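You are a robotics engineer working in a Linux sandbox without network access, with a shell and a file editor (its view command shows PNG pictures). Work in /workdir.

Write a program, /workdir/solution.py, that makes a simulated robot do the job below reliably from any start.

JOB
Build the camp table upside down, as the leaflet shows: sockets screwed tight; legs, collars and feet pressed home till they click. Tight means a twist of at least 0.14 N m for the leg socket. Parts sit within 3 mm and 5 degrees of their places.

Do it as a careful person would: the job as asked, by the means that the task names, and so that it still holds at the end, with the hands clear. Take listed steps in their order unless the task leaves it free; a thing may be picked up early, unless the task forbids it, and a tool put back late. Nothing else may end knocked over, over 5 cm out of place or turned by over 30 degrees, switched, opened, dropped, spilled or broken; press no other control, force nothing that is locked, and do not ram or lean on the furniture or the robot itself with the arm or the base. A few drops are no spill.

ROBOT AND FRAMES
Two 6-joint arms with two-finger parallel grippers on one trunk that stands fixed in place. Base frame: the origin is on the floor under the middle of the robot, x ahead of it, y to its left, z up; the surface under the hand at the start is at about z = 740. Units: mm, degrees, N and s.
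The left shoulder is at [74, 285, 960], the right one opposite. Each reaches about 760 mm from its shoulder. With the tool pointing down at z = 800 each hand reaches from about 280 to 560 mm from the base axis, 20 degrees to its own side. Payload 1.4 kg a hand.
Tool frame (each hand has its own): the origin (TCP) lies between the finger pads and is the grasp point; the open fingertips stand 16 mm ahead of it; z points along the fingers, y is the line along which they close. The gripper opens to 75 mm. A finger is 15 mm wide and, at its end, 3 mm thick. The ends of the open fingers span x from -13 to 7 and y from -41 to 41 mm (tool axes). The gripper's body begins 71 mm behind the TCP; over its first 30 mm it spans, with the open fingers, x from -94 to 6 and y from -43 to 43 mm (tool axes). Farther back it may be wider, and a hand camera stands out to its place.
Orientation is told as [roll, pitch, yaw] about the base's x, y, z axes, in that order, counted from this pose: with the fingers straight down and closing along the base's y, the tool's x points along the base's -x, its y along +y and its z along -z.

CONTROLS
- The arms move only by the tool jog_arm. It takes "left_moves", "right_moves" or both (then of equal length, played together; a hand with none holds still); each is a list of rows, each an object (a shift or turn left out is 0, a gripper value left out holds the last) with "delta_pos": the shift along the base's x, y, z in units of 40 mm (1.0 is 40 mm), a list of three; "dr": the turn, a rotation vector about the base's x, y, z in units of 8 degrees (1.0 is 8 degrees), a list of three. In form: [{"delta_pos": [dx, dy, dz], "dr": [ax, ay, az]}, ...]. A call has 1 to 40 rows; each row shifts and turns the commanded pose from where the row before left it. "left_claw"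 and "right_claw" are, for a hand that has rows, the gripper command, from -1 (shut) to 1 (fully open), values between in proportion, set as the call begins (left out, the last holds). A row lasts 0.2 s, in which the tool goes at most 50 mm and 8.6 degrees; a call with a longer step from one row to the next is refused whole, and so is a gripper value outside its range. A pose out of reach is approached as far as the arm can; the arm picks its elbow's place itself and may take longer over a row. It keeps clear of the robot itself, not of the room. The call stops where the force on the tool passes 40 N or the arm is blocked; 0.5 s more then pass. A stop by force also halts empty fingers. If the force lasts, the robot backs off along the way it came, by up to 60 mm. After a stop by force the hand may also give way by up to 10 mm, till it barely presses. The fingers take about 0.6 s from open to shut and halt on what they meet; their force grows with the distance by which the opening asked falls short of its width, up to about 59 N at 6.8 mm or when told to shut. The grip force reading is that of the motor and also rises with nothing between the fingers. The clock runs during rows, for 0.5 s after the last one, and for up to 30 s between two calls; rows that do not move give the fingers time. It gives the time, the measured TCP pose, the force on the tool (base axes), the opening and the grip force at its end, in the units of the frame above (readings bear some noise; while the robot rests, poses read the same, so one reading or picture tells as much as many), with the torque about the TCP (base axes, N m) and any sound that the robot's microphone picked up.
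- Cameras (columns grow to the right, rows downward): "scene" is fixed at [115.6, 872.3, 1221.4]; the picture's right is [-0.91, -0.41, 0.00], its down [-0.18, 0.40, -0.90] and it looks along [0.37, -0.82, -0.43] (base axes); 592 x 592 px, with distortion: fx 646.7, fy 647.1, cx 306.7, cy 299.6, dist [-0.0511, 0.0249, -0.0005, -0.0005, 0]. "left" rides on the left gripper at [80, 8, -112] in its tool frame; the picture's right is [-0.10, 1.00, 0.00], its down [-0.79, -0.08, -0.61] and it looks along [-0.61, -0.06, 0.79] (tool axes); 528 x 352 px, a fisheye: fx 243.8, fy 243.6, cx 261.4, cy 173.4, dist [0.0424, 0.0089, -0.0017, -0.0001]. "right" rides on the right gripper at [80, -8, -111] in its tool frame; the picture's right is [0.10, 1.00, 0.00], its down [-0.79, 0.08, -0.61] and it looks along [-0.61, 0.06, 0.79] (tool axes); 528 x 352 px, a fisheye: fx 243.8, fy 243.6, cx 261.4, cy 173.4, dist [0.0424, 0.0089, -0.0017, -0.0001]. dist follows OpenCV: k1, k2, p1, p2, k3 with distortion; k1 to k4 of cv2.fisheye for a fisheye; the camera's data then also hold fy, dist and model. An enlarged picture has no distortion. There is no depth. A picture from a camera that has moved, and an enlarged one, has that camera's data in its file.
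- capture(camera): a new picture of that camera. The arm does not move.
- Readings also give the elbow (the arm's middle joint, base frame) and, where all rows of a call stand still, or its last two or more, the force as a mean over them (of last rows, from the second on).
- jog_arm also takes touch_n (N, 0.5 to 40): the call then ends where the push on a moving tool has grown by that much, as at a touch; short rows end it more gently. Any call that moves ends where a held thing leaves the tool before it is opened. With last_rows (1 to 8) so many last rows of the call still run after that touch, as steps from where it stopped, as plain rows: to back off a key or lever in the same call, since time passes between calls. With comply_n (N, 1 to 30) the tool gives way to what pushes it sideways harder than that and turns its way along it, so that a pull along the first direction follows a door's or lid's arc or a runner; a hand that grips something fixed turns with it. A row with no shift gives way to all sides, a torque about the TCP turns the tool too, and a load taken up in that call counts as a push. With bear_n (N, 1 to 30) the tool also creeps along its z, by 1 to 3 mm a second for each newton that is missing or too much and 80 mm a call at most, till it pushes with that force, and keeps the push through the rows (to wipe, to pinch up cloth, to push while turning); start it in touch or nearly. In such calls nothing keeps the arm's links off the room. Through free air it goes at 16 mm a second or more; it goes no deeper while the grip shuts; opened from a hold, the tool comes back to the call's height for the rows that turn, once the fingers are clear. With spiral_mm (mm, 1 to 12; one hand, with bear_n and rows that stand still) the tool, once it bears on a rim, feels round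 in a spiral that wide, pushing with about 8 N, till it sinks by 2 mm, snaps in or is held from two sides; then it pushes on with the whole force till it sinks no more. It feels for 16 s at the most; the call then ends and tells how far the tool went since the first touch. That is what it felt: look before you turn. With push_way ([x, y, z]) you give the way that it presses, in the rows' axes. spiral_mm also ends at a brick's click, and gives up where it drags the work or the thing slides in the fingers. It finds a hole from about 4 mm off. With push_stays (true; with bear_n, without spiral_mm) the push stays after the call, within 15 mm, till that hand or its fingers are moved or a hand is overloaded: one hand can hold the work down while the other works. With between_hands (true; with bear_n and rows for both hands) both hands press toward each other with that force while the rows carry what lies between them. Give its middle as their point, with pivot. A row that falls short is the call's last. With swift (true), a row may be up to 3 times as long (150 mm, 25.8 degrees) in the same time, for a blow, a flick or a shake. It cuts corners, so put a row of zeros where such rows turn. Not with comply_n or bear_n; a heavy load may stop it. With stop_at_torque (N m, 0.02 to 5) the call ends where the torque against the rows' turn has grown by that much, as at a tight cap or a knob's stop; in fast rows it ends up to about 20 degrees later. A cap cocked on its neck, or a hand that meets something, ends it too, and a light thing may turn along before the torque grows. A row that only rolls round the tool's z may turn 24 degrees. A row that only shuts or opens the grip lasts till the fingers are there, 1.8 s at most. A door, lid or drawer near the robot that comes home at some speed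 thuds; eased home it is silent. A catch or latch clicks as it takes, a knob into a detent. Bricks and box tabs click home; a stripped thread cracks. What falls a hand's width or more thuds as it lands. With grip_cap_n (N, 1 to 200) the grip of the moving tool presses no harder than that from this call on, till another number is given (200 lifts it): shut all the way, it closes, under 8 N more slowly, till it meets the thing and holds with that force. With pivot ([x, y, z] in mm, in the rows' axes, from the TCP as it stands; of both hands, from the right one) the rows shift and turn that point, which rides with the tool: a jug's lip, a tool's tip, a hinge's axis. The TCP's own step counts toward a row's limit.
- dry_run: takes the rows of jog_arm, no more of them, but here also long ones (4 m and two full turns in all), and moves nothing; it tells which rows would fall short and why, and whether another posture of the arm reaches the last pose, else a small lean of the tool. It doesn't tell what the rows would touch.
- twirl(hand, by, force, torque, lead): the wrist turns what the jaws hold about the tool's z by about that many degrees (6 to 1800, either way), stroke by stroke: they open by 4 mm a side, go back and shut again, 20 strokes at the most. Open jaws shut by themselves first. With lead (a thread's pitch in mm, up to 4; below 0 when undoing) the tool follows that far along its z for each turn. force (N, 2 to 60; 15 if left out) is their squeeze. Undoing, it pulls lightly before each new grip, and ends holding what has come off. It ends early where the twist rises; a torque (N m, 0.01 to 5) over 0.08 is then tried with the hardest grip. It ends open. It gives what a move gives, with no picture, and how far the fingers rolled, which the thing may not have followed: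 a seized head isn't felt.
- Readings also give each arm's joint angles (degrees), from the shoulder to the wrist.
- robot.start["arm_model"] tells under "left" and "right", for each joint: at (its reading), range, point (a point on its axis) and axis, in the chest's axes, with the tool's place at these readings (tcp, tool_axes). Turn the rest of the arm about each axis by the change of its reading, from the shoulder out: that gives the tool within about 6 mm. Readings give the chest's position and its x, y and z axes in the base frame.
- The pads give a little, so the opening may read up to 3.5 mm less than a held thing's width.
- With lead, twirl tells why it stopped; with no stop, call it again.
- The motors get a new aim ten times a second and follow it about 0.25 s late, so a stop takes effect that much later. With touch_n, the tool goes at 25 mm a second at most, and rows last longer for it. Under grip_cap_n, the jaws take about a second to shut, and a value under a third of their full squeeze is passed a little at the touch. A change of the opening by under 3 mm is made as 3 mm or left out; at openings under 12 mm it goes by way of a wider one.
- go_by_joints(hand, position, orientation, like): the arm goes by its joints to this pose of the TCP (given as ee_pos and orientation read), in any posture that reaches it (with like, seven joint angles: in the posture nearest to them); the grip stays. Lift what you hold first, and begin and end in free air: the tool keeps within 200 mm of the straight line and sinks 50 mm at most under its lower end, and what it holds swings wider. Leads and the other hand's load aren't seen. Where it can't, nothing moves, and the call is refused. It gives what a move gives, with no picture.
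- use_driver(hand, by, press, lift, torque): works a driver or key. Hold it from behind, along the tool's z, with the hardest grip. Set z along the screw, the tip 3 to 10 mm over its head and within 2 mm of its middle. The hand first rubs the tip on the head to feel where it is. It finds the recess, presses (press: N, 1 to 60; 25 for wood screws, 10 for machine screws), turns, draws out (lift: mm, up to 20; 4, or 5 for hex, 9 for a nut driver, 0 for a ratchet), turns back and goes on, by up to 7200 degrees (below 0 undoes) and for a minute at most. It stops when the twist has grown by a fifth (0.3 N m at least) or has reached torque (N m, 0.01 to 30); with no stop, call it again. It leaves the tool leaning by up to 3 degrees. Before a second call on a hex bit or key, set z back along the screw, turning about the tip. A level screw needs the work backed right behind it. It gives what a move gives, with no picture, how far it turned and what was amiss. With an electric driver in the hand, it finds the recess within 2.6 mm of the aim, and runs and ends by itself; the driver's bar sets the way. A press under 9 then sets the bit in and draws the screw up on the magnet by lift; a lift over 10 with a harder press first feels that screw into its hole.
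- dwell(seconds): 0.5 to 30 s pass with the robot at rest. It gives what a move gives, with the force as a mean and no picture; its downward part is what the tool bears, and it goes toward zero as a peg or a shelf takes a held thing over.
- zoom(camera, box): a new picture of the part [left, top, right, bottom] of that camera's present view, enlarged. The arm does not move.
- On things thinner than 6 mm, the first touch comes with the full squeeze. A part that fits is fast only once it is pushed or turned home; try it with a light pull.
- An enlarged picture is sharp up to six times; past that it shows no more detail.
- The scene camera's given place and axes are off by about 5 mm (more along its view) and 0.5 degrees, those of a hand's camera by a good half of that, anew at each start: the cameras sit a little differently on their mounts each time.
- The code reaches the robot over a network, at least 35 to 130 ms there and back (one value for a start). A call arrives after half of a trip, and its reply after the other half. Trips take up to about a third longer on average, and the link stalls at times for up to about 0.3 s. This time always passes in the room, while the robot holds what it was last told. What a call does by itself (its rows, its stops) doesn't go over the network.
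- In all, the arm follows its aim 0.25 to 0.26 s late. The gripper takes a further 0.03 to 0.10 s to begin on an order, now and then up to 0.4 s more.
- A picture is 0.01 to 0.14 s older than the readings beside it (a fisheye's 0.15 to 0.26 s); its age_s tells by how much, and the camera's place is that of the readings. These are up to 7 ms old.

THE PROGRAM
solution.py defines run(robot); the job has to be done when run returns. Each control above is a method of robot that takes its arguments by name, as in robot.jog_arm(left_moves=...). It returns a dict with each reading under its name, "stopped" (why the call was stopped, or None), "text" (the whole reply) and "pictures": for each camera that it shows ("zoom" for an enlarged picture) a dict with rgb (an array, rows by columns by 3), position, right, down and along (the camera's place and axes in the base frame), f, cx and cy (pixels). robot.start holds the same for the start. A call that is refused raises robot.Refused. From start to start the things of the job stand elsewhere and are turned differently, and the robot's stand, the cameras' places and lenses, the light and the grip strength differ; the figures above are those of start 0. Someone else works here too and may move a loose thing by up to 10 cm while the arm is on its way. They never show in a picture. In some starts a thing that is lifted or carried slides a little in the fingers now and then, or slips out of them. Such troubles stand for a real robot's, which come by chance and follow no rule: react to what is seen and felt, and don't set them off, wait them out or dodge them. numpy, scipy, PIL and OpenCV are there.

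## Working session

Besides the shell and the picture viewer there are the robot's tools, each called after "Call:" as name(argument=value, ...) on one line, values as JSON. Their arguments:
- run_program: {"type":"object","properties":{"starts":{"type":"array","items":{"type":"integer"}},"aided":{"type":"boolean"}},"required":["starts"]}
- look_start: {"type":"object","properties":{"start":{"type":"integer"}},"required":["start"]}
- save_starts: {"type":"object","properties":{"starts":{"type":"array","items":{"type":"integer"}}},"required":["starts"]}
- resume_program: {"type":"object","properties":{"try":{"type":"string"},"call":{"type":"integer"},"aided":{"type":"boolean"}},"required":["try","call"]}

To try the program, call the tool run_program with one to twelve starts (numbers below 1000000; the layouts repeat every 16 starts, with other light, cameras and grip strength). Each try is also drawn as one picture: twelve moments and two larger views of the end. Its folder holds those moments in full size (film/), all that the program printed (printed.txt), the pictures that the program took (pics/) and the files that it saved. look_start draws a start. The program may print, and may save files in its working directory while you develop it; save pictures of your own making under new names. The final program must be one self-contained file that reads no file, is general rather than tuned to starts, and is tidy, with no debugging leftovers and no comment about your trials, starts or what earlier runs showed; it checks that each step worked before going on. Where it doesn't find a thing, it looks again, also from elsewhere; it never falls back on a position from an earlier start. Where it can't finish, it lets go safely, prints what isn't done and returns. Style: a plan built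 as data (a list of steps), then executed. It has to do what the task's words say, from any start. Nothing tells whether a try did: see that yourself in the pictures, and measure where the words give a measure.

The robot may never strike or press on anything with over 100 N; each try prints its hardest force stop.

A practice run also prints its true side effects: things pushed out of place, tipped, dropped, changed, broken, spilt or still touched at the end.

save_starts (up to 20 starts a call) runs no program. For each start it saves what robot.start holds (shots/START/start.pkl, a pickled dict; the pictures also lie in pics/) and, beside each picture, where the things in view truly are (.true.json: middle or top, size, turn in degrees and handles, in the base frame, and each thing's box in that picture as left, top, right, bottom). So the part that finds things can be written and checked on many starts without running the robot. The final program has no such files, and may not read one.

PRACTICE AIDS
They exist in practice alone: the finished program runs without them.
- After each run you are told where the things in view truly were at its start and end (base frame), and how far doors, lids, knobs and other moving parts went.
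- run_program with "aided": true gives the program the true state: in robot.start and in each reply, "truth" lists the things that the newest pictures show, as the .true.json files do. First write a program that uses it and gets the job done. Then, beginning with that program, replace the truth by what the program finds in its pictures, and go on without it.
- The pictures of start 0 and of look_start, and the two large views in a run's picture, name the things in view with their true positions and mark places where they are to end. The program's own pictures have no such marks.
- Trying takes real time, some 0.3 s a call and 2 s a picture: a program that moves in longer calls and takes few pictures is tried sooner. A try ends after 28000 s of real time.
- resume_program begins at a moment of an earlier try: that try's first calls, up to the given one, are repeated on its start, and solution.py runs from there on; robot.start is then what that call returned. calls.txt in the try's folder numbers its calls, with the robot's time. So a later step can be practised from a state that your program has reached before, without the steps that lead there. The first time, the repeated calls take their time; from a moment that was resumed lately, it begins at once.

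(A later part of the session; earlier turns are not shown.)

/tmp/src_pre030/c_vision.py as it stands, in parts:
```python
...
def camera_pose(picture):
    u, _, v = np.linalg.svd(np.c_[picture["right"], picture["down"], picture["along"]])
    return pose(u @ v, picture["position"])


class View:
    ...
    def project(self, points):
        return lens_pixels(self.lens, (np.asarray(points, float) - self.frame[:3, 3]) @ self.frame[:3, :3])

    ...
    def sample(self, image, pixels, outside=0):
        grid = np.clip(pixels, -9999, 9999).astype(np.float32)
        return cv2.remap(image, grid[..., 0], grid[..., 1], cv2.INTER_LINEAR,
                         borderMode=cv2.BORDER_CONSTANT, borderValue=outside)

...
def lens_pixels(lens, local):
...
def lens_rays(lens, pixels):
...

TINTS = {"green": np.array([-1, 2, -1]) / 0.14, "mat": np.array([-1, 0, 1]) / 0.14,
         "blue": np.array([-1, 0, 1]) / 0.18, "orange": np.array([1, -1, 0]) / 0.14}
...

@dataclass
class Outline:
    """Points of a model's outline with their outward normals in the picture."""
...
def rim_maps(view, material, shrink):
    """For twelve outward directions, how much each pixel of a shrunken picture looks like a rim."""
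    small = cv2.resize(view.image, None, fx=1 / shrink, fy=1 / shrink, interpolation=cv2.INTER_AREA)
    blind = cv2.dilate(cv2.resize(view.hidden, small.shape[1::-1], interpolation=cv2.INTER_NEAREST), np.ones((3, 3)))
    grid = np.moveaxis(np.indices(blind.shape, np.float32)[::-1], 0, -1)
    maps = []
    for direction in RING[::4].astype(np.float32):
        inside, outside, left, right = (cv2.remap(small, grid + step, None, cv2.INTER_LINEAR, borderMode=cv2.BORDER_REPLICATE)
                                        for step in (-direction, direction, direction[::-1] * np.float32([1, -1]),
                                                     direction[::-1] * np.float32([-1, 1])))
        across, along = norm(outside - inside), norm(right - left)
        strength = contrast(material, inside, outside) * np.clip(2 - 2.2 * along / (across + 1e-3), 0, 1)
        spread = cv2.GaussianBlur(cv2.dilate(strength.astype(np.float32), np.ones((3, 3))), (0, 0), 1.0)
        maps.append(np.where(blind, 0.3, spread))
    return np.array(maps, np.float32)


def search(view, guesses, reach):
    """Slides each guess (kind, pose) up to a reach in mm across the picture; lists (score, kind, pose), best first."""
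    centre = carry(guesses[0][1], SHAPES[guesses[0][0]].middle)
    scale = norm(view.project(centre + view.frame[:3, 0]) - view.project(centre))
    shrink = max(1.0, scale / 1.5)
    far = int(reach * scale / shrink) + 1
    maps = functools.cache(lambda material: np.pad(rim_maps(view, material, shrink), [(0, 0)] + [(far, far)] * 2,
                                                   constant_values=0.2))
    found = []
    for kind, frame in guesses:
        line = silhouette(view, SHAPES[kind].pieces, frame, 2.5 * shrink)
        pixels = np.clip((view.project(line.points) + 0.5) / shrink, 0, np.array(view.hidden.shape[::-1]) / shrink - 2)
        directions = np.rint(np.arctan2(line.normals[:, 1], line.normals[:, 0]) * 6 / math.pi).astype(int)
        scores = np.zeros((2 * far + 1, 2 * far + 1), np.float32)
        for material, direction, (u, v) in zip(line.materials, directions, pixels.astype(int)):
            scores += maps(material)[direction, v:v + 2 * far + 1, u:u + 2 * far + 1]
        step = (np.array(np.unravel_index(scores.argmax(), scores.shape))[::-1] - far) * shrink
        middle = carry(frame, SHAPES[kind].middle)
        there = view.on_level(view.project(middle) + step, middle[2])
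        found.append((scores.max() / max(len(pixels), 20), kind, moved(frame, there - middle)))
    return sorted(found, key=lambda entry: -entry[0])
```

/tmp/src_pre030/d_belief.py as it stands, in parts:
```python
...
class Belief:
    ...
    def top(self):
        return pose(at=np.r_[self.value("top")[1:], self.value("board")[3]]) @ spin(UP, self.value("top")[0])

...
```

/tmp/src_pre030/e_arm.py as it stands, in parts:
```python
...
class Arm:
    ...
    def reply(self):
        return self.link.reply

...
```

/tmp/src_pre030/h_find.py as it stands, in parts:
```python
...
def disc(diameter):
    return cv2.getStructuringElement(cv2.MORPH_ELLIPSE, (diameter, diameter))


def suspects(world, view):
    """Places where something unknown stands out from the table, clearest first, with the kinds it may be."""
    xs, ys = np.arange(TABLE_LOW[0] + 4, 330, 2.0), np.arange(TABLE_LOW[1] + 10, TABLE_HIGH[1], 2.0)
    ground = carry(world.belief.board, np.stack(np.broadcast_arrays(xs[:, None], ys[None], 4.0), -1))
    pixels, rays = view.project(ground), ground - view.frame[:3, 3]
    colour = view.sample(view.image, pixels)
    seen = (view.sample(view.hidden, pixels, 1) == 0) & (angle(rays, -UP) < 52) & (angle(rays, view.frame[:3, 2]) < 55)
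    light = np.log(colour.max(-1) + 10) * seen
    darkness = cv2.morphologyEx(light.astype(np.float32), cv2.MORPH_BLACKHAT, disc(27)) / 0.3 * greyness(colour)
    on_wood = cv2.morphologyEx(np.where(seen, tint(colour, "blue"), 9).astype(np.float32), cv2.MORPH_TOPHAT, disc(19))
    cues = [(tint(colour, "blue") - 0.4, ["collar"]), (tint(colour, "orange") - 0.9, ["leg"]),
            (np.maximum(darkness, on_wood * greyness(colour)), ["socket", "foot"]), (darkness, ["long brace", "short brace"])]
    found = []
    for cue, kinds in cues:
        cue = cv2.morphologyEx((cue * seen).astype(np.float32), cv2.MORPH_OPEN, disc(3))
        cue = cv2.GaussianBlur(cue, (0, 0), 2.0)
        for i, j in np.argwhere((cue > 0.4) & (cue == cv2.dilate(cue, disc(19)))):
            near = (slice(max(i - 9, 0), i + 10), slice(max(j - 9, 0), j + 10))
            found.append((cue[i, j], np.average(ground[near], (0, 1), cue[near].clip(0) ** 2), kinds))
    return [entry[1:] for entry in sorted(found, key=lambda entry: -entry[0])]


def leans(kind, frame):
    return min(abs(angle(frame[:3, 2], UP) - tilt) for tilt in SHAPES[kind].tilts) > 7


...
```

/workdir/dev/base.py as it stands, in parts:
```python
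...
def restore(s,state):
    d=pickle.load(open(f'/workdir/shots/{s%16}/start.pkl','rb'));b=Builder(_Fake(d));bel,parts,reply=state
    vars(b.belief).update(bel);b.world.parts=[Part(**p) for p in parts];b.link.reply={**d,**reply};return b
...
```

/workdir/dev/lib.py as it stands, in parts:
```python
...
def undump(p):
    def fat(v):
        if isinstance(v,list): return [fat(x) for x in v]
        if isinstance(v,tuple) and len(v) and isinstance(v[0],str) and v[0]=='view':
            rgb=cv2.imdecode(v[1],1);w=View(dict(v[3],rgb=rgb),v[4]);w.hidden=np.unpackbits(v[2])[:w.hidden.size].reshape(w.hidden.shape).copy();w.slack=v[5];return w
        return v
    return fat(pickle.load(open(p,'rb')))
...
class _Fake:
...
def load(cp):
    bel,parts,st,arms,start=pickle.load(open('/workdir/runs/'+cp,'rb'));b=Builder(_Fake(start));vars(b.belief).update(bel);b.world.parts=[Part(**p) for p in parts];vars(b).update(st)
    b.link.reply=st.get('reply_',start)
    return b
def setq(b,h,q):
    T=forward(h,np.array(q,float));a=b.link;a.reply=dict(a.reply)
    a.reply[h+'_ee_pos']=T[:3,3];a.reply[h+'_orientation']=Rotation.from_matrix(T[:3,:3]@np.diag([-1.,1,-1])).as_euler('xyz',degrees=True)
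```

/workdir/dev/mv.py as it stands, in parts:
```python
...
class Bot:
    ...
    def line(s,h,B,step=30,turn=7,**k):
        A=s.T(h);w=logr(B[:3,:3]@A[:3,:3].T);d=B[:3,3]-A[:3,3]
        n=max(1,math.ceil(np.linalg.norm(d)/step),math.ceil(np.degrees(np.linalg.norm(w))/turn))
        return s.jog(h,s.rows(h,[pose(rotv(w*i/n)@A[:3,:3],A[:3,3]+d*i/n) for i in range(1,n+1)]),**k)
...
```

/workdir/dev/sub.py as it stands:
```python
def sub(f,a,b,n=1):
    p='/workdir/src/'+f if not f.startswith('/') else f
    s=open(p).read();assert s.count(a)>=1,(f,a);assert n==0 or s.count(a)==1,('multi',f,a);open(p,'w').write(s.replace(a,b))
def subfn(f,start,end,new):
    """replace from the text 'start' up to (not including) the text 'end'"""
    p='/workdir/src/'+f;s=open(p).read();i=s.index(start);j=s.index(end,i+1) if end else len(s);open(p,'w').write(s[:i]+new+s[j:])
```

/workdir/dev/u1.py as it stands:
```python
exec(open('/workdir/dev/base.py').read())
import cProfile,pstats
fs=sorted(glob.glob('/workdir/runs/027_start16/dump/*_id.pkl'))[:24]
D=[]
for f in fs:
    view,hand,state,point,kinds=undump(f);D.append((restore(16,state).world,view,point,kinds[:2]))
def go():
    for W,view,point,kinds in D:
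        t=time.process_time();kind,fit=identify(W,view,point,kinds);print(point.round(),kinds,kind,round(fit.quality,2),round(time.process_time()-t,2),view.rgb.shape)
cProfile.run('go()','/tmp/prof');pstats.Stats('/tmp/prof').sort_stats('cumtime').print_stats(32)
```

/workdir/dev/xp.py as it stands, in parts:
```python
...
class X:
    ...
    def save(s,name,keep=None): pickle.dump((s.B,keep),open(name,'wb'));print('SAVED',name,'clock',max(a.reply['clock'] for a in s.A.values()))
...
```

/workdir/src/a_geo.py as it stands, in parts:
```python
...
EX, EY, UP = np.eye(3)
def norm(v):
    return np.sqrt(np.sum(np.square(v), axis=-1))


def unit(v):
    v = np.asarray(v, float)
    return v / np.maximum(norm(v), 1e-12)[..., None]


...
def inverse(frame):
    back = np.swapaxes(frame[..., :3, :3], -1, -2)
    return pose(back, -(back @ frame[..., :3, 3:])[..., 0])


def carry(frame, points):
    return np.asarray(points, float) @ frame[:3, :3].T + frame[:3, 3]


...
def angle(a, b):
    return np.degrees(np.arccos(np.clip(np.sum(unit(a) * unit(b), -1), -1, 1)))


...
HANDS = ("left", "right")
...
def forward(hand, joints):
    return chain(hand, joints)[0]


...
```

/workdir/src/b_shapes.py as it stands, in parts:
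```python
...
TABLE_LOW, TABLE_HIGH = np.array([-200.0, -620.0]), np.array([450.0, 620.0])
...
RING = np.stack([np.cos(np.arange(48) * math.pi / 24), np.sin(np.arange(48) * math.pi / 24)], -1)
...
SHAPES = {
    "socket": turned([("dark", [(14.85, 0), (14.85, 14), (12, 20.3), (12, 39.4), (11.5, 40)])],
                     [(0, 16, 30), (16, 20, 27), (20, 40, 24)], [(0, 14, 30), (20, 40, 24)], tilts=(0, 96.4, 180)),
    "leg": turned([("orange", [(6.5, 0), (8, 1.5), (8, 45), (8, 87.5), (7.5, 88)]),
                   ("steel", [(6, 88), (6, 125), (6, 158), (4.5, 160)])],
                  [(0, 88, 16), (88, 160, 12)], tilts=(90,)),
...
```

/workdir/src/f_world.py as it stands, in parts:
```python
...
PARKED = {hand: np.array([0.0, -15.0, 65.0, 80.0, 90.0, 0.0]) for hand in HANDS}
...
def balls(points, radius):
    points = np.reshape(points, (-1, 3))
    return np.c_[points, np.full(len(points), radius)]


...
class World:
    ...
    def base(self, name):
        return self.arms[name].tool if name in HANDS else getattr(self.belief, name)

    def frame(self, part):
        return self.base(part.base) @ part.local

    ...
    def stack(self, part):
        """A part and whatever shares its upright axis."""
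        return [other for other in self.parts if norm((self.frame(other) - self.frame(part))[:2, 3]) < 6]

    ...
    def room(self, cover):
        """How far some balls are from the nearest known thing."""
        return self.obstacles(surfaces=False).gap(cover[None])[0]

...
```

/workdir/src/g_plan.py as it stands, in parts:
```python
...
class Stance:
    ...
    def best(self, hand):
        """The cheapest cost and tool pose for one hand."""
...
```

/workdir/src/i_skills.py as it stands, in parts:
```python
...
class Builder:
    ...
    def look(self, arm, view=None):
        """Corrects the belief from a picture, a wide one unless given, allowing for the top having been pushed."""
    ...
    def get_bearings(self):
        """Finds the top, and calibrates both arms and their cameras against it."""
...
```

```bash
cd /workdir; rm -rf /tmp/src_030; cp -r src /tmp/src_030; cat dev/sub.py; cat > /tmp/e.py <<'E'
exec(open('/workdir/dev/sub.py').read())
sub('a_geo.py','''    return np.sqrt(np.sum(np.square(v), axis=-1))
''','''    return np.sqrt(np.einsum("...i,...i", v, v))
''')
subfn('c_vision.py','TINTS = {','@dataclass\nclass Outline','''TINTS = {"green": np.float32([-1, 2, -1]) / 0.14, "mat": np.float32([-1, 0, 1]) / 0.14,
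         "blue": np.float32([-1, 0, 1]) / 0.18, "orange": np.float32([1, -1, 0]) / 0.14}


def mixed(colour, weights=np.ones(3, np.float32)):
    return (colour.reshape(-1, 3) @ weights).reshape(colour.shape[:-1])


def tint(colour, material):
    """About 1 or more where a colour is that of the material rather than grey."""
    return mixed(colour, TINTS[material]) / (mixed(colour) + 25)


def greyness(colour):
    """From 0 to 1: how free a colour is of the tints of wood, collars and the top."""
    return np.clip(3 - 2 * np.maximum(np.abs(tint(colour, "blue")), tint(colour, "green")), 0, 1)


def contrast(material, inside, outside):
    """From 0 to 1: how much a step in colour looks like the rim of this material."""
    if material in TINTS:
        return np.clip(1.25 * (tint(inside, material) - tint(outside, material)) - 0.25, 0, 1)
    steps = np.log((outside + 8) / (inside + 8))
    darker = mixed(steps) / 3
    if material == "dark":
        value = np.minimum(np.maximum(darker, -0.35 * darker) / 0.25, 1) * greyness(inside)
    else:
        hue = sum(np.abs(tint(outside, name) - tint(inside, name)) for name in ("green", "blue"))
        if material == "steel":
            value = np.minimum(norm(steps) / 0.4, 0.7) + np.minimum(hue, 0.5)
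        else:
            value = (np.maximum(darker, darker * (-1 if material == "cap" else -0.3)) / 0.15 + 2 * hue).clip(0, 1) * greyness(inside)
    return np.clip(1.25 * value - 0.25, 0, 1)


''')
subfn('c_vision.py','    maps = []\n    for direction in RING[::4]','def search(','''    around = [cv2.remap(small, grid + step, None, cv2.INTER_LINEAR, borderMode=cv2.BORDER_REPLICATE)
              for step in RING[::4].astype(np.float32)]
    changes, maps = [norm(around[k] - around[k - 6]) for k in range(6)], []
    for k, outside in enumerate(around):
        sharp = np.clip(2 - 2.2 * changes[(k + 3) % 6] / (changes[k % 6] + 1e-3), 0, 1)
        spread = cv2.GaussianBlur(cv2.dilate(contrast(material, around[k - 6], outside) * sharp, np.ones((3, 3))), (0, 0), 1.0)
        maps.append(np.where(blind, 0.3, spread))
    return np.array(maps, np.float32)


''')
E
python /tmp/e.py; OMP_NUM_THREADS=1 python dev/u1.py 2>&1 | cut -c1-150
```

```text
def sub(f,a,b,n=1):
    p='/workdir/src/'+f if not f.startswith('/') else f
    s=open(p).read();assert s.count(a)>=1,(f,a);assert n==0 or s.count(a)==1,('multi',f,a);open(p,'w').write(s.replace(a,b))
def subfn(f,start,end,new):
    """replace from the text 'start' up to (not including) the text 'end'"""
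    p='/workdir/src/'+f;s=open(p).read();i=s.index(start);j=s.index(end,i+1) if end else len(s);open(p,'w').write(s[:i]+new+s[j:])
[ 507. -399.  752.] ['socket', 'foot'] socket 0.77 1.03 (528, 528, 3)
[ 464. -165.  752.] ['socket', 'foot'] foot 0.98 0.79 (528, 528, 3)
[ 551. -409.  752.] ['socket', 'foot'] foot 0.99 0.9 (528, 528, 3)
[ 481. -334.  752.] ['socket', 'foot'] foot 0.98 0.76 (528, 528, 3)
[ 370. -235.  752.] ['socket', 'foot'] socket 0.9 0.76 (528, 528, 3)
[ 508. -289.  752.] ['socket', 'foot'] foot 0.96 0.77 (528, 528, 3)
[ 376. -166.  752.] ['socket', 'foot'] foot 0.4 0.73 (528, 528, 3)
[ 392. -335.  752.] ['socket', 'foot'] foot 0.47 0.67 (528, 528, 3)
[ 442. -223.  752.] ['collar'] collar 0.82 0.43 (528, 528, 3)
[ 363. -233.  752.] ['socket', 'foot'] socket 0.94 1.32 (528, 528, 3)
[ 465. -162.  752.] ['socket', 'foot'] foot 0.96 1.13 (528, 528, 3)
[ 562. -421.  752.] ['socket', 'foot'] foot 0.96 0.83 (528, 528, 3)
[ 509. -408.  752.] ['socket', 'foot'] socket 0.82 0.59 (528, 528, 3)
[ 336. -390.  752.] ['socket', 'foot'] socket 0.89 2.96 (528, 528, 3)
[ 512. -289.  752.] ['socket', 'foot'] foot 0.86 0.69 (528, 528, 3)
[ 376. -208.  752.] ['socket', 'foot'] socket 0.95 0.82 (528, 528, 3)
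[ 392. -335.  752.] ['socket', 'foot'] foot 0.56 0.7 (528, 528, 3)
[ 375. -159.  752.] ['collar'] collar 0.96 1.67 (528, 528, 3)
[232. 140. 752.] ['socket', 'foot'] foot 0.53 0.6 (528, 528, 3)
[232.  89. 752.] ['socket', 'foot'] foot 0.58 0.63 (528, 528, 3)
[ 234. -101.  752.] ['socket', 'foot'] foot 0.51 0.58 (528, 528, 3)
[ 443. -222.  752.] ['collar'] collar 1.0 0.66 (528, 528, 3)
[ 362. -162.  752.] ['socket', 'foot'] foot 0.48 0.68 (528, 528, 3)
[ 563. -420.  751.] ['socket', 'foot'] foot 0.98 0.62 (528, 528, 3)
Fri Dec 25 21:07:44 2026    /tmp/prof

         2490015 function calls (2481610 primitive calls) in 21.363 seconds

   Ordered by: cumulative time
   List reduced from 333 to 32 due to restriction <32>

   ncalls  tottime  percall  cumtime  percall filename:lineno(function)
        1    0.000    0.000   21.367   21.367 {built-in method builtins.exec}
        1    0.000    0.000   21.367   21.367 <string>:1(<module>)
        1    0.001    0.001   21.367   21.367 /workdir/dev/u1.py:7(go)
       24    0.004    0.000   21.353    0.890 /workdir/src/h_find.py:63(identify)
       25    0.027    0.001   19.865    0.795 /workdir/src/h_find.py:65(fits)
       25    2.543    0.102   15.026    0.601 /workdir/src/c_vision.py:337(search)
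       69    0.032    0.000    7.126    0.103 /workdir/src/c_vision.py:343(<lambda>)
       69    0.586    0.008    6.234    0.090 /workdir/src/c_vision.py:322(rim_maps)
     2091    1.296    0.001    5.442    0.003 /workdir/src/c_vision.py:150(silhouette)
       98    0.003    0.000    3.702    0.038 /workdir/src/h_find.py:38(refine)
       98    0.006    0.000    3.498    0.036 /workdir/src/c_vision.py:281(fit_shape)
       98    0.167    0.002    3.461    0.035 /workdir/src/c_vision.py:233(align)
     1356    0.794    0.001    2.810    0.002 /workdir/src/c_vision.py:115(contrast)
     3886    0.098    0.000    2.188    0.001 /workdir/src/f_world.py:165(rest)
     3934    0.110    0.000    1.749    0.000 /workdir/src/f_world.py:158(level)
     6186    1.639    0.000    1.639    0.000 {remap}
     6696    0.497    0.000    1.572    0.000 /workdir/src/c_vision.py:105(tint)
       47    0.023    0.000    1.440    0.031 /workdir/src/h_find.py:54(lying_at)
      150    0.558    0.004    1.278    0.009 /workdir/src/c_vision.py:215(best_guess)
    14676    1.157    0.000    1.206    0.000 /workdir/src/c_vision.py:101(mixed)
     1290    0.049    0.000    1.121    0.001 {built-in method builtins.sum}
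       98    0.002    0.000    1.089    0.011 /workdir/src/h_find.py:47(grounded)
      882    0.001    0.000    1.085    0.001 {built-in method builtins.next}
      196    0.008    0.000    1.085    0.006 /workdir/src/h_find.py:51(<genexpr>)
      294    0.015    0.000    1.003    0.003 /workdir/src/c_vision.py:285(outlines)
     2988    0.066    0.000    0.889    0.000 /workdir/src/c_vision.py:124(<genexpr>)
    11802    0.214    0.000    0.864    0.000 /workdir/src/f_world.py:161(<genexpr>)
    32683    0.306    0.000    0.858    0.000 /workdir/src/a_geo.py:44(norm)
    60065    0.845    0.000    0.845    0.000 {built-in method numpy.array}
    17531    0.258    0.000    0.803    0.000 /workdir/src/c_vision.py:22(project)
      294    0.169    0.001    0.765    0.003 /workdir/src/c_vision.py:195(scan)
```

```bash
cd /workdir; cat > dev/u2.py <<'E'
exec(open('/workdir/dev/base.py').read())
from PIL import Image
TT=pickle.load(open('/workdir/dev/TT.pkl','rb'))
plot=np.zeros((1300,700,3),np.uint8);tot=[0,0,0];items=[]
for s in TT:
    hits=np.zeros(len(TT[s]),int);fa=0
    for f in sorted(glob.glob(f'/workdir/runs/027_start{s}/dump/*_wide.pkl')):
        view,hand,state=undump(f);b=restore(s,state);W=b.world
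        for p,kinds in suspects(W,view):
            if W.room(balls(p,0))<5 or SHAPES[kinds[0]].long: continue
            q=carry(inverse(b.belief.board),p)
            d=[norm((t[1]-q)[:2]) if t[0] in kinds else 999 for t in TT[s]];k=np.argmin(d)
            near=min(norm((t[1]-q)[:2]) for t in TT[s])
            ok=d[k]<24
            hits[k]+=ok;fa+=not ok
            cv2.circle(plot,(int(q[0]+230),int(650-q[1])),3,(0,255,0) if ok else (255,255,0) if near<30 else (255,0,0) if kinds[0]!='collar' else (80,80,255),-1)
            if not ok: items.append((f,p,kinds[0],near))
    print(s,hits,fa)
cv2.rectangle(plot,(230-155,650-418),(230+155,650+418),(255,255,255),1)
Image.fromarray(np.rot90(plot)).save('/tmp/a.png');pickle.dump(items,open('/tmp/fa.pkl','wb'))
E
OMP_NUM_THREADS=1 python dev/u2.py
```

```text
16 [4 4 4 3 4 6 6 5 2 6 2] 130
17 [3 5 1 4 4 5 2 7 4 4 4] 163
18 [3 3 3 4 3 2 3 3 4 4 8 4] 77
19 [ 2  4  4  4  3  4  2  2 10  2  4  5] 77
20 [3 3 4 3 5 4 1 4 2 2 5] 65
21 [3 5 5 3 3 5 1 7 2 5 6 5] 189
24 [3 4 3 2 5 2 4 5 5 4 6 3] 158
25 [5 5 3 4 4 5 3 4 5 5 4 3] 102
27 [4 3 4 3 2 3 3 2 3 4 4 3] 189
28 [2 3 5 1 2 5 3 8 1 3 5 5] 92
29 [3 4 2 4 2 3 3 6 5 4 2 3] 93
30 [4 2 2 5 3 2 4 7 3 4 2] 84
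```

View /tmp/a.png

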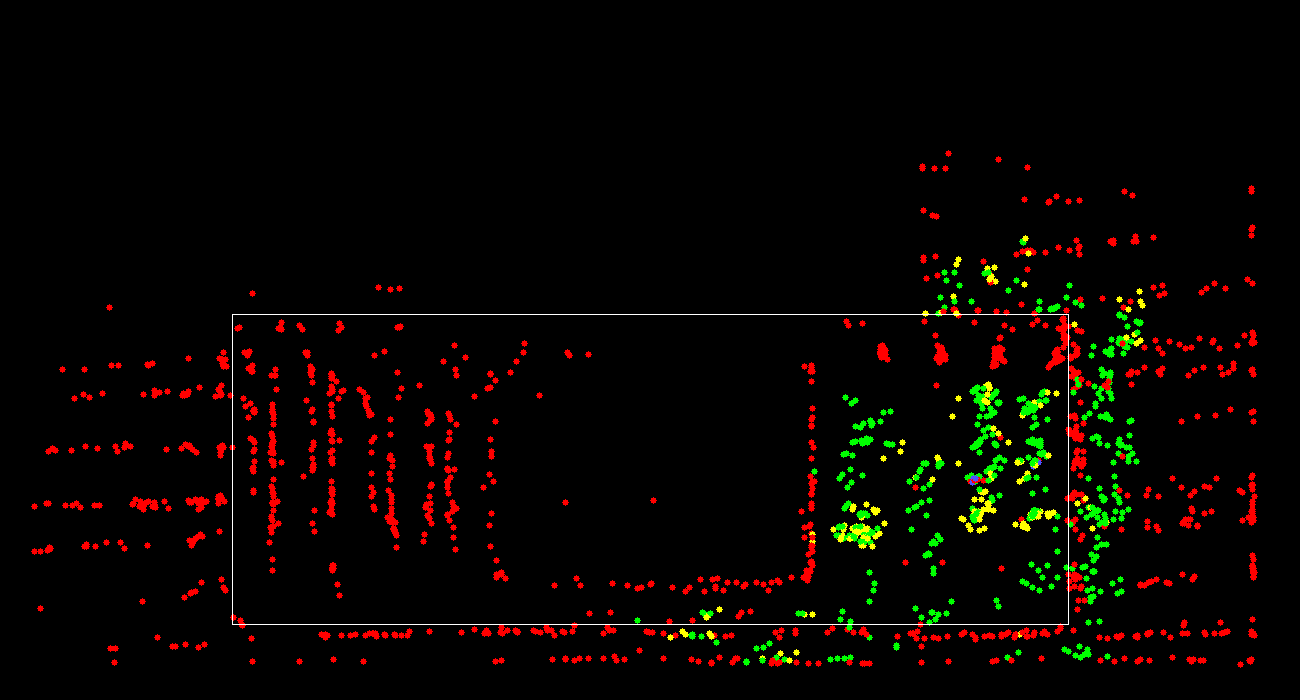

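```bash
cd /workdir; for s in 44 50 52; do echo == $s; awk '/CHECKPOINT/{exit} {print}' runs/030_start$s/out.txt | grep -e identify -e 'inspect' | sed -e 's/  */ /g' -e "s/\['socket', 'foot'\]//" -e "s/\['collar'\]//" | awk '/inspect/{print;next} {q=substr($NF,2)+0; if(q>0.66) print}' | sed -e 's/identify \[[^]]*\]//' | cut -c1-80 | head -62 | paste - - ; done
```

```text
== 44
[31 52] inspect right view None	[32 52]   -> socket [ 589.5 -490.9 754.6] tilt 96 q0.82
[33 52]   -> socket [ 509.2 -509. 754.6] tilt 96 q0.95	[34 52]   -> foot [ 569. -245.9 763. ] tilt 1 q0.91
[35 52]   -> socket [ 517.5 -321.3 765.7] tilt 96 q0.96	[36 52]   -> foot [ 569.7 -429.7 763. ] tilt 1 q0.99
[37 52]   -> foot [ 569.8 -372.3 763. ] tilt 1 q0.91	[38 52]   -> collar [ 526.3 -367.6 757.6] tilt 0 q0.79
[39 52]   -> collar [ 494.8 -430. 757.6] tilt 0 q0.85	[45 52]   -> foot [ 581.4 -238. 764. ] tilt 77 q0.69
[48 114] inspect right view None	[49 114]   -> socket [ 591.3 -490.5 754.3] tilt 96 q0.89
[65 167] inspect right view None	[66 167]   -> foot [363.5 -99.9 751.5] tilt 0 q0.93
[68 167]   -> collar [ 394.7 -197.2 758.7] tilt 10 q0.95	[69 167]   -> foot [ 533.9 -318.4 762.1] tilt 85 q0.67
[74 202] inspect right view None	[76 205] inspect right view None
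[78 205]   -> foot [ 571.2 -244.2 766.3] tilt 136 q0.68	[79 205]   -> foot [ 655.1 -261.7 762.3] tilt 85 q0.71
[81 224] inspect right view None	[82 224]   -> foot [ 569.1 -245.4 763.3] tilt 1 q0.85
[83 224]   -> socket [ 590.2 -489.8 755. ] tilt 96 q0.83	[94 224]   -> foot [ 568.7 -428.2 763.2] tilt 180 q0.81
[97 279] inspect right view [ 569. -245.9 763. ]	[99 279]   -> socket [ 725.7 -334.2 754.9] tilt 96 q0.82
[100 279]   -> socket [ 725.6 -334.3 754.9] tilt 96 q0.84	[110 329] inspect right view [ 569.1 -245.4 763.3]
[111 329]   -> foot [ 336.8 -156.7 751.8] tilt 85 q0.67	[112 329]   -> socket [ 725.4 -334.1 754.9] tilt 96 q0.82
[113 329]   -> socket [ 725. -334.2 754.9] tilt 96 q0.83	[123 376] inspect right view [ 581.4 -238. 764. ]
[124 376]   -> socket [ 725.6 -334.2 754.7] tilt 96 q0.79	[129 376]   -> foot [ 568.8 -246.7 763. ] tilt 0 q0.68
[137 376]   -> foot [ 770.1 -282.3 751.6] tilt 85 q0.69	[138 376]   -> foot [ 790.7 -442.7 751.6] tilt 85 q0.88
[143 450] inspect right view [ 571.2 -244.2 766.3]	[151 450]   -> socket [ 725. -336.4 754.6] tilt 96 q0.83
[153 450]   -> foot [ 651.7 -262.8 762.9] tilt 180 q0.71	[158 450]   -> foot [ 747.9 -386.5 751.5] tilt 85 q0.85
[159 450]   -> foot [ 650.5 -318.3 762.9] tilt 180 q0.68	[160 450]   -> foot [ 784.7 -416. 751.5] tilt 85 q0.76
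[162 522] inspect right view [ 443.4 -207.2 782.4]	[163 522]   -> foot [364. -98.6 752.2] tilt 1 q0.98
[164 522]   -> foot [ 569.2 -245.1 763.2] tilt 0 q0.93	[165 522]   -> foot [ 527.9 -314.9 762.7] tilt 85 q0.69
[169 544] inspect right view None	[172 544]   -> foot [ 395. -461.4 762.8] tilt 86 q0.67
[173 544]   -> socket [ 509.3 -508.4 754.8] tilt 96 q0.92	[185 599] inspect right view None
[192 631] inspect right view None	[194 645] inspect right view None
[196 645]   -> foot [ 652.8 -454.6 766.9] tilt 36 q0.69	[199 645]   -> foot [ 568.1 -432.4 763.1] tilt 180 q0.81
[203 674] inspect right view None	[209 694] inspect left view None
[219 719] inspect left view None	[237 768] inspect right view None
[240 782] inspect left view None	[243 782]   -> foot [663.1 344.6 762.3] tilt 1 q0.75
[252 833] inspect left view None	[253 833]   -> foot [659.3 338. 762.1] tilt 180 q0.90
== 50
[31 54] inspect right view None	[33 54]   -> foot [ 551.9 -191. 760.8] tilt 0 q0.92
[34 54]   -> foot [ 552.2 -386.9 760.9] tilt 1 q0.97	[35 54]   -> foot [ 529.3 -313.7 761. ] tilt 1 q0.87
[38 54]   -> collar [ 602.2 -370.5 755.5] tilt 0 q0.74	[40 54]   -> collar [ 556.6 -236. 755.5] tilt 0 q0.83
[41 54]   -> collar [ 489.2 -380.7 755.5] tilt 0 q0.81	[44 79] inspect right view None
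[46 79]   -> socket [ 418.2 -439. 752.8] tilt 97 q0.99	[47 79]   -> foot [ 548.9 -389.3 761. ] tilt 180 q0.74
[48 79]   -> foot [ 526.9 -317.4 760.6] tilt 85 q0.74	[49 79]   -> foot [ 551.3 -388. 761.1] tilt 0 q0.94
[51 100] inspect right view None	[52 100]   -> socket [ 363. -106. 758.6] tilt 73 q0.99
[53 100]   -> socket [ 387.9 -275. 763.6] tilt 96 q0.79	[57 123] inspect right view None
[61 123]   -> foot [ 649.9 -328.9 760.9] tilt 180 q0.74	[63 123]   -> foot [ 645.3 -273.6 760.5] tilt 86 q0.72
[65 146] inspect right view None	[67 146]   -> foot [ 652. -385.3 760.2] tilt 85 q0.87
[68 146]   -> foot [ 652.3 -385.3 763.5] tilt 112 q0.91	[70 146]   -> foot [ 647.4 -213.8 760.2] tilt 85 q0.68
[73 167] inspect right view None	[74 167]   -> socket [ 418.5 -439. 753. ] tilt 97 q0.77
[75 167]   -> socket [ 363.1 -107.4 758.7] tilt 73 q0.92	[77 167]   -> foot [ 382.1 -289.6 760.8] tilt 86 q0.70
[79 194] inspect right view [ 658.1 -405. 764.7]	[81 196] inspect right view [ 648.3 -462.5 752.7]
[83 199] inspect right view [ 640.8 -460.7 749.8]	[85 199]   -> foot [ 636.9 -389.2 764.9] tilt 123 q0.74
[87 208] inspect right view None	[88 208]   -> socket [ 418. -439.8 753.3] tilt 97 q0.67
[89 208]   -> socket [ 387.4 -279. 774.8] tilt 45 q0.76	[90 208]   -> foot [ 552.1 -388.2 761.5] tilt 0 q0.90
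[94 234] inspect left view None	[95 234]   -> socket [ 362.7 -110.9 759.4] tilt 73 q0.77
[103 271] inspect right view None	[105 278] inspect right view None
[107 278]   -> foot [ 645.1 -387.9 761.9] tilt 180 q0.77	[109 292] inspect right view None
[112 292]   -> foot [ 648.3 -328.2 761.9] tilt 180 q0.70	[116 309] inspect left view None
[121 309]   -> foot [404.4 320.7 764.2] tilt 134 q0.67	[125 336] inspect left view None
[134 362] inspect left view None	[136 368] inspect left view None
[139 368]   -> foot [663.7 391.9 764.8] tilt 132 q0.82	[142 368]   -> foot [406.8 391.3 764.8] tilt 129 q0.79
[152 424] inspect left view None	[154 429] inspect left view None
[159 429]   -> foot [398.9 395.5 760.9] tilt 180 q0.77	[162 429]   -> foot [398.8 394.8 760.9] tilt 180 q0.69
[170 489] inspect left view [564.3 433. 749.5]	[171 489]   -> foot [613. 276.2 760.8] tilt 0 q0.74
[172 489]   -> foot [656.6 333.4 760.8] tilt 0 q0.67	[178 521] inspect left view [403.8 412.9 764.6]
[179 521]   -> foot [459.9 216.8 759.9] tilt 85 q0.81	[183 521]   -> foot [446.6 217.7 759.8] tilt 85 q0.77
[185 521]   -> foot [412.3 333.5 759.9] tilt 85 q0.72	[186 521]   -> foot [446.4 277. 760.3] tilt 180 q0.90
[188 521]   -> foot [400.1 334.9 760.2] tilt 180 q0.84	[200 602] inspect left view [366.1 179.1 753.3]
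== 52
[31 51] inspect right view None	[32 51]   -> foot [ 577.5 -125.9 762.6] tilt 1 q0.99
[33 51]   -> socket [ 496.7 -368.1 754.2] tilt 96 q0.81	[34 51]   -> foot [ 573.9 -240.2 762.6] tilt 1 q0.98
[36 51]   -> collar [ 535.5 -241.3 757.1] tilt 0 q0.82	[37 51]   -> collar [ 549.4 -203.1 757.1] tilt 0 q0.82
[38 51]   -> collar [ 497.5 -296. 757.1] tilt 0 q0.78	[39 51]   -> collar [479.8 -99.7 757.1] tilt 0 q0.84
[40 51]   -> foot [ 572. -297.3 762.5] tilt 0 q0.97	[46 102] inspect right view None
[48 102]   -> foot [ 427.4 -303.7 762.7] tilt 1 q0.88	[49 102]   -> socket [ 705.6 -390.8 754.4] tilt 96 q0.92
[51 102]   -> foot [ 574.9 -296.3 762.2] tilt 85 q0.71	[53 122] inspect right view None
[59 122]   -> foot [ 578.1 -123.3 762.4] tilt 0 q0.96	[62 159] inspect right view None
[65 159]   -> foot [ 656.9 -245.4 761.9] tilt 85 q0.75	[71 187] inspect right view None
[73 187]   -> foot [ 661.5 -302. 761.8] tilt 86 q0.79	[74 187]   -> foot [ 661.2 -301.6 761.8] tilt 86 q0.81
[83 223] inspect right view None	[84 223]   -> socket [ 366.5 -149.4 754.3] tilt 96 q0.75
[85 223]   -> socket [ 498.7 -365.5 754.3] tilt 96 q0.79	[93 263] inspect right view None
[97 263]   -> socket [ 554.7 -295. 765.4] tilt 96 q0.78	[101 263]   -> foot [ 562.7 -304.6 766.5] tilt 44 q0.69
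[104 305] inspect left view None	[114 341] inspect left view None
[117 350] inspect right view None	[120 350]   -> socket [ 739.1 -260.8 762.3] tilt 131 q0.93
[123 367] inspect right view None	[125 367]   -> socket [ 703.3 -389.4 754. ] tilt 96 q0.84
[127 367]   -> foot [ 656.3 -134.5 761.9] tilt 85 q0.67	[130 400] inspect left view None
[131 400]   -> foot [437.3 410.3 763. ] tilt 180 q0.86	[132 400]   -> foot [438.9 468.9 763. ] tilt 180 q0.68
[149 467] inspect left view None	[162 519] inspect left view None
[165 527] inspect left view None	[171 551] inspect left view None
[173 557] inspect left view None	[177 557]   -> foot [441.3 422.3 761.4] tilt 85 q0.73
[179 557]   -> foot [430.8 481.5 761.9] tilt 1 q0.70	[181 557]   -> foot [430.7 482.1 765.2] tilt 28 q0.95
[187 612] inspect right view [ 739.1 -260.8 762.3]	[191 619] inspect right view [630.6 -80.3 777.7]
[192 619]   -> foot [ 657.6 -241.4 761.3] tilt 85 q0.73	
```

```bash
cd /workdir; cat > dev/replay.py <<'E'
exec(open('/workdir/dev/base.py').read())
from PIL import Image
def picture(f):
    d=json.load(open(f));d['rgb']=np.array(Image.open(f[:-4]+'png').convert('RGB'));return d
def setpose(b,h,T):
    a=b.link;a.reply=dict(a.reply);a.reply[h+'_ee_pos']=T[:3,3];a.reply[h+'_orientation']=Rotation.from_matrix(T[:3,:3]@np.diag([-1.,1,-1])).as_euler('xyz',degrees=True)
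class Replay:
    def __init__(s,run):
        s.dir=d='/workdir/runs/'+run;s.files=sorted(glob.glob(d+'/pics/*.json'),key=lambda f:int(f.split('/')[-1].split('_')[0]))
        first={h:picture(f'{d}/pics/000_{h}.json') for h in HANDS};s.files=[f for f in s.files if '/000_' not in f]
        calls=[l.split() for l in open(d+'/calls.txt') if l[0].isdigit()];shots=[int(c[0]) for c in calls if c[3] in('capture','zoom')]
        jogs=[l.split() for l in open(d+'/jog.txt')];s.seats={};s.calls=dict(zip(s.files,shots))
        for h in HANDS:
            for f,n in zip(s.files,shots):
                js=[j for j in jogs if j[1]==h and int(j[0])<n]
                if f.endswith(h+'.json') and js: s.seats[h]=inverse(forward(h,np.array(js[-1][-6:],float)))@camera_pose(json.load(open(f)));break
        start={'pictures':first}
        class L: reply=start
        class B: link=L
        for h in HANDS: setpose(B,h,camera_pose(first[h])@inverse(s.seats[h]))
        start={**B.link.reply,'left_grip_width':74.9,'right_grip_width':74.9}
        s.b=b=Builder(_Fake(start));b.link.call=s.call;s.k=-1;s.made=s.zooms=0
        b.lookouts=lambda arm,t,dist,count,*a,**k:(b.look(arm) for _ in range(count) if s.next_hand()==arm.hand)
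        for a in b.arms.values(): a.follow=lambda *a:None
        ends=[int(l[1:].split()[0]) for l in open(d+'/out.txt') if 'CHECKPOINT' in l or 'CAPPED' in l or 'fetch_early' in l and 0]
        s.end=ends[0]
    def next_wide(s): return next((k for k in range(s.k+1,len(s.files)) if 'zoom' not in s.files[k]),None)
    def next_hand(s):
        k=s.next_wide();return None if k is None or s.calls[s.files[k]]>s.end else s.files[k].split('_')[-1][:-5]
    def call(s,control,camera,box=None):
        if control=='capture':
            s.k=s.next_wide();assert camera in s.files[s.k],(camera,s.files[s.k]);s.wide=p=picture(s.files[s.k])
            if camera!='scene':
                setpose(s.b,camera,camera_pose(p)@inverse(s.seats[camera]))
                if s.b.belief.state.any() and s.k>3: setq(s.b,'left' if camera=='right' else 'right',PARKED['left'])
            return {'pictures':{camera:p}}
        s.zooms+=1;box=np.array(box,float);mid=(box[:2]+box[2:])/2;half=(box[2]-box[0])/2
        ray=camera_pose(s.wide)[:3,:3]@lens_rays(s.wide,getattr(s,'want',mid));best=(1e9,None)
        for f in s.files[s.k+1:s.next_wide()]:
            z=json.load(open(f));u=lens_pixels(z,ray@camera_pose(z)[:3,:3]);e=np.abs(u-264).max()
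            if e<best[0]: best=(e,f)
        if best[0]<150: return {'pictures':{'zoom':picture(best[1])}}
        s.made+=1;F=camera_pose(s.wide);z=F[:3,:3]@lens_rays(s.wide,mid);x=unit(np.cross(F[:3,1],z));y=np.cross(z,x);f=264/np.tan(half/s.wide['f'])
        p=dict(position=s.wide['position'],right=x,down=y,along=z,f=f,cx=264.,cy=264.)
        g=np.stack(np.meshgrid(np.arange(528.),np.arange(528.)),-1);u=lens_pixels(s.wide,lens_rays(p,g)@np.c_[x,y,z].T@F[:3,:3]).astype(np.float32)
        p['rgb']=cv2.remap(s.wide['rgb'],u[...,0],u[...,1],cv2.INTER_CUBIC);return {'pictures':{'zoom':p}}
E
grep -n "def view" -A6 src/e_arm.py | head -3; cat runs/030_start48/pics/03[3-6]_zoom.json; echo; cat runs/030_start48/pics/032_right.json
```

```text
214:    def view(self, picture):
215-        view = View(picture, self.belief.camera(self.hand, self.joints))
216-        for vertices in hand_pieces(self.width + 1):
{"position": [294.0, 10.3, 968.6], "right": [0.1393, 0.989, -0.0497], "down": [0.7417, -0.0709, 0.6669], "along": [0.656, -0.1298, -0.7435], "f": 500.4, "cx": 270.4, "cy": 300.9, "age_s": 0.16}
{"position": [294.0, 10.3, 968.6], "right": [0.1393, 0.989, -0.0497], "down": [0.7417, -0.0709, 0.6669], "along": [0.6561, -0.1297, -0.7434], "f": 243.8, "cx": 261.4, "cy": 173.4, "fy": 243.6, "dist": [0.0424, 0.0089, -0.0017, -0.0001], "model": "fisheye", "age_s": 0.157}
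```

```bash
cd /workdir; ls runs/030_start48/pics/*.json | xargs -n1 basename | sed 's/.json//' | head -50 | tr '\n' ' '; head -50 runs/030_start48/calls.txt | awk '{printf "%s:%s ",$1,$4}'; sed -i 's/z=F\[:3,:3\]@lens_rays(s.wide,mid);x=unit(np.cross(F\[:3,1\],z));y=np.cross(z,x)/z=F[:3,:3]@lens_rays(s.wide,mid);x,y,z=F[:3,:3].T/; ' dev/replay.py; python - <<'E'
s=open('/workdir/dev/replay.py').read()
i=s.index("        s.made+=1;")
s=s[:i]+'''        s.made+=1;r=lens_rays(s.wide,np.array([box[:2],box[2:],box[[0,3]],box[[2,1]]]));r=r[:,:2]/np.maximum(r[:,2:],0.15);lo,hi=r.min(0),r.max(0);f=528/(hi-lo).max()
        p={k:s.wide[k] for k in('position','right','down','along')};p.update(f=f,cx=264-f*(lo+hi)[0]/2,cy=264-f*(lo+hi)[1]/2)
        g=np.stack(np.meshgrid(np.arange(528.),np.arange(528.)),-1);u=lens_pixels(s.wide,lens_rays(p,g)).astype(np.float32)
        p['rgb']=cv2.remap(s.wide['rgb'],u[...,0],u[...,1],cv2.INTER_CUBIC);return {'pictures':{'zoom':p}}
'''
open('/workdir/dev/replay.py','w').write(s)
E
cat > dev/u3.py <<'E'
exec(open('/workdir/dev/replay.py').read())
R=Replay(sys.argv[1]);b=R.b;b.get_bearings();print(b.belief.value('board'),b.belief.value('top'),R.made,R.k)
E
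OMP_NUM_THREADS=1 python dev/u3.py 030_start48; head -20 runs/030_start48/out.txt | cut -c1-200
```

```text
000_left 000_right 000_scene 001_scene 002_left 003_right 007_left 008_zoom 011_left 012_zoom 014_left 015_zoom 018_left 019_zoom 023_right 024_zoom 027_right 028_zoom 032_right 033_zoom 036_right 037_zoom 039_right 040_zoom 041_zoom 043_zoom 045_zoom 046_zoom 047_zoom 049_zoom 050_zoom 052_zoom 053_zoom 054_zoom 056_zoom 057_zoom 060_right 061_zoom 062_zoom 063_zoom 064_zoom 066_zoom 067_zoom 068_zoom 070_zoom 071_zoom 072_zoom 073_zoom 075_zoom 076_zoom 1:capture 2:capture 3:capture 4:jog_arm 5:jog_arm 6:capture 7:zoom 8:jog_arm 9:capture 10:zoom 11:jog_arm 12:capture 13:zoom 14:jog_arm 15:capture 16:zoom 17:jog_arm 18:jog_arm 19:capture 20:zoom 21:jog_arm 22:capture 23:zoom 24:jog_arm 25:jog_arm 26:capture 27:zoom 28:jog_arm 29:capture 30:zoom 31:jog_arm 32:capture 33:zoom 34:zoom 35:zoom 36:zoom 37:zoom 38:zoom 39:zoom 40:zoom 41:zoom 42:zoom 43:zoom 44:zoom 45:zoom 46:jog_arm 47:capture 48:zoom 49:zoom 50:zoom [  0.88 437.01  55.09 751.21] [  0.78 436.61  53.66] 0 17
[0 0] get_bearings
[6 8]   obs l  True tool/top moved [-0.2  1.8  5.5 -6.8 -5.4 -3. ] top [ -0.9 424.4  50.1] board [ -0.8 424.4  51.2 750.7]
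[7 8]   fit x [ 5.6  0.1 -4.2] tilt 0.1 q0.70 n250 moved [ 0.  -0.1 -0.   5.6  0.1 -4.2]
[9 13]   obs l  True tool/top moved [ 0.3 -0.  -0.1 -3.2  8.7 -1.7] top [ -0.7 428.5  47.8] board [ -0.6 428.6  48.9 750.8]
[10 13]   fit x [ 5.6  0.1 -4.1] tilt 0.1 q0.70 n250 moved [ 0.  -0.1 -0.   5.6  0.1 -4.1]
[12 17]   obs l  True tool/top moved [-0.1  0.1  0.1  1.3 -0.7  1.9] top [ -0.3 432.   47.6] board [ -0.2 432.7  49.5 750.4]
[13 17]   fit x [ 5.6  0.1 -4.1] tilt 0.1 q0.68 n250 moved [ 0.  -0.  -0.   5.6  0.1 -4.1]
[15 22]   obs l  True tool/top moved [-0.4 -0.2  0.1  0.4 -0.4  0.3] top [ -0.3 431.7  47.2] board [ -0.2 432.3  49.  750.7]
[16 22]   fit x [ 5.6  0.1 -4. ] tilt 0.1 q0.70 n252 moved [ 0.  -0.1 -0.   5.6  0.1 -4. ]
[19 31]   obs r  True tool/top moved [ 1.8 -0.4 -2.1 -7.4 -0.1  3.3] top [  0.4 436.5  51.8] board [  0.5 436.9  53.  751.2]
[20 31]   fit x [-0.8 -1.7  1.9] tilt 0.1 q0.71 n245 moved [ 0.  -0.1  0.  -0.8 -1.7  1.9]
[22 37]   obs r  True tool/top moved [ 0.2 -0.5  0.2  1.9 -2.9  0.8] top [  0.6 437.1  53.2] board [  0.6 437.4  54.2 750.9]
[23 37]   fit x [-0.7 -1.7  1.6] tilt 0.1 q0.69 n246 moved [ 0.  -0.1 -0.  -0.7 -1.7  1.6]
[26 42]   obs r  True tool/top moved [-0.1  0.2 -0.3  0.3  0.2 -0.1] top [  0.7 437.5  53.1] board [  0.8 438.   54.7 751. ]
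[27 42]   fit x [-0.8 -1.7  2.1] tilt 0.0 q0.68 n245 moved [ 0.  -0.   0.  -0.8 -1.7  2.1]
[29 48]   obs r  True tool/top moved [ 0.4 -0.1  0.  -0.8  1.8 -0.2] top [  0.7 437.6  53.2] board [  0.8 438.   54.6 751.1]
[30 48]   fit x [-0.8 -1.7  1.7] tilt 0.1 q0.73 n245 moved [ 0.  -0.1 -0.  -0.8 -1.7  1.7]
[30 48] survey {'socket': 4, 'leg': 4, 'long brace': 2, 'short brace': 2, 'collar': 4, 'foot': 4}
[32 51]   obs r  True tool/top moved [ 0.3 -0.1  0.1  0.6  1.3  0.2] top [  0.6 437.   52.6] board [  0.7 437.3  54.3 751.5]
[32 51]   inspect right view None
```

```bash
cd /workdir; cat > /tmp/e.py <<'E'
exec(open('/workdir/dev/sub.py').read())
subfn('h_find.py','def suspects(','def leans(','''def streaks(cue, length):
    """What of a map belongs to straight lines of this many cells: edges, rods, shadows and wood grain."""
    wide, found = cv2.dilate(cue, disc(3)), []
    for way in RING[:len(RING) // 2] * (length // 2):
        ends = np.rint([length // 2 - way, length // 2 + way]).astype(int)
        found.append(cv2.morphologyEx(wide, cv2.MORPH_OPEN, cv2.line(np.zeros((length, length), np.uint8), *ends, 1)))
    return np.max(found, 0).clip(0)


def suspects(world, view):
    """Places where something unknown stands out from the table, clearest first, with the kinds it may be."""
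    xs, ys = np.arange(TABLE_LOW[0] + 4, 330, 2.0), np.arange(TABLE_LOW[1] + 10, TABLE_HIGH[1], 2.0)
    ground = carry(world.belief.board, np.stack(np.broadcast_arrays(xs[:, None], ys[None], 4.0), -1))
    pixels, rays = view.project(ground), ground - view.frame[:3, 3]
    colour = view.sample(view.image, pixels)
    seen = (view.sample(view.hidden, pixels, 1) == 0) & (angle(rays, -UP) < 52) & (angle(rays, view.frame[:3, 2]) < 55)
    light = np.log(colour.max(-1) + 10) * seen
    darkness = cv2.morphologyEx(light.astype(np.float32), cv2.MORPH_BLACKHAT, disc(27)) / 0.3 * greyness(colour)
    on_wood = cv2.morphologyEx(np.where(seen, tint(colour, "blue"), 9).astype(np.float32), cv2.MORPH_TOPHAT, disc(19))
    cues = [(tint(colour, "blue") - 0.4, ["collar"]), (tint(colour, "orange") - 0.9, ["leg"]),
            (np.maximum(darkness, on_wood * greyness(colour)), ["socket", "foot"]), (darkness, ["long brace", "short brace"])]
    found = []
    for cue, kinds in cues:
        cue = (cue * seen).astype(np.float32)
        if not SHAPES[kinds[0]].long:
            cue -= streaks(cue, 35)
        cue = cv2.GaussianBlur(cv2.morphologyEx(cue, cv2.MORPH_OPEN, disc(3)), (0, 0), 2.0)
        for i, j in np.argwhere((cue > 0.4) & (cue == cv2.dilate(cue, disc(19)))):
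            near = (slice(max(i - 9, 0), i + 10), slice(max(j - 9, 0), j + 10))
            found.append((cue[i, j], np.average(ground[near], (0, 1), cue[near].clip(0) ** 2), kinds))
    return [entry[1:] for entry in sorted(found, key=lambda entry: -entry[0])]


''')
E
python /tmp/e.py; time OMP_NUM_THREADS=1 python dev/u2.py
```

```text
16 [4 4 4 3 4 6 6 5 3 7 2] 30
17 [3 5 1 4 4 5 2 7 4 6 4] 32
18 [ 3  3  3  4  3  2  3  3  4  4 10  4] 16
19 [ 2  4  4  3  3  4  1  3 11  2  4  5] 23
20 [3 3 4 3 5 4 0 4 2 2 5] 19
21 [3 5 5 3 3 5 1 6 3 6 6 5] 37
24 [3 4 3 2 5 2 3 5 6 4 7 3] 15
25 [5 5 3 3 4 5 1 4 5 6 4 3] 29
27 [4 3 4 2 2 3 3 3 3 4 4 3] 26
28 [2 3 5 1 2 5 4 7 1 4 5 5] 22
29 [3 4 2 4 2 3 3 6 6 4 2 3] 15
30 [4 2 2 4 3 2 3 7 3 4 2] 24
real	1m20.821s
user	1m8.777s
sys	0m8.882s
```

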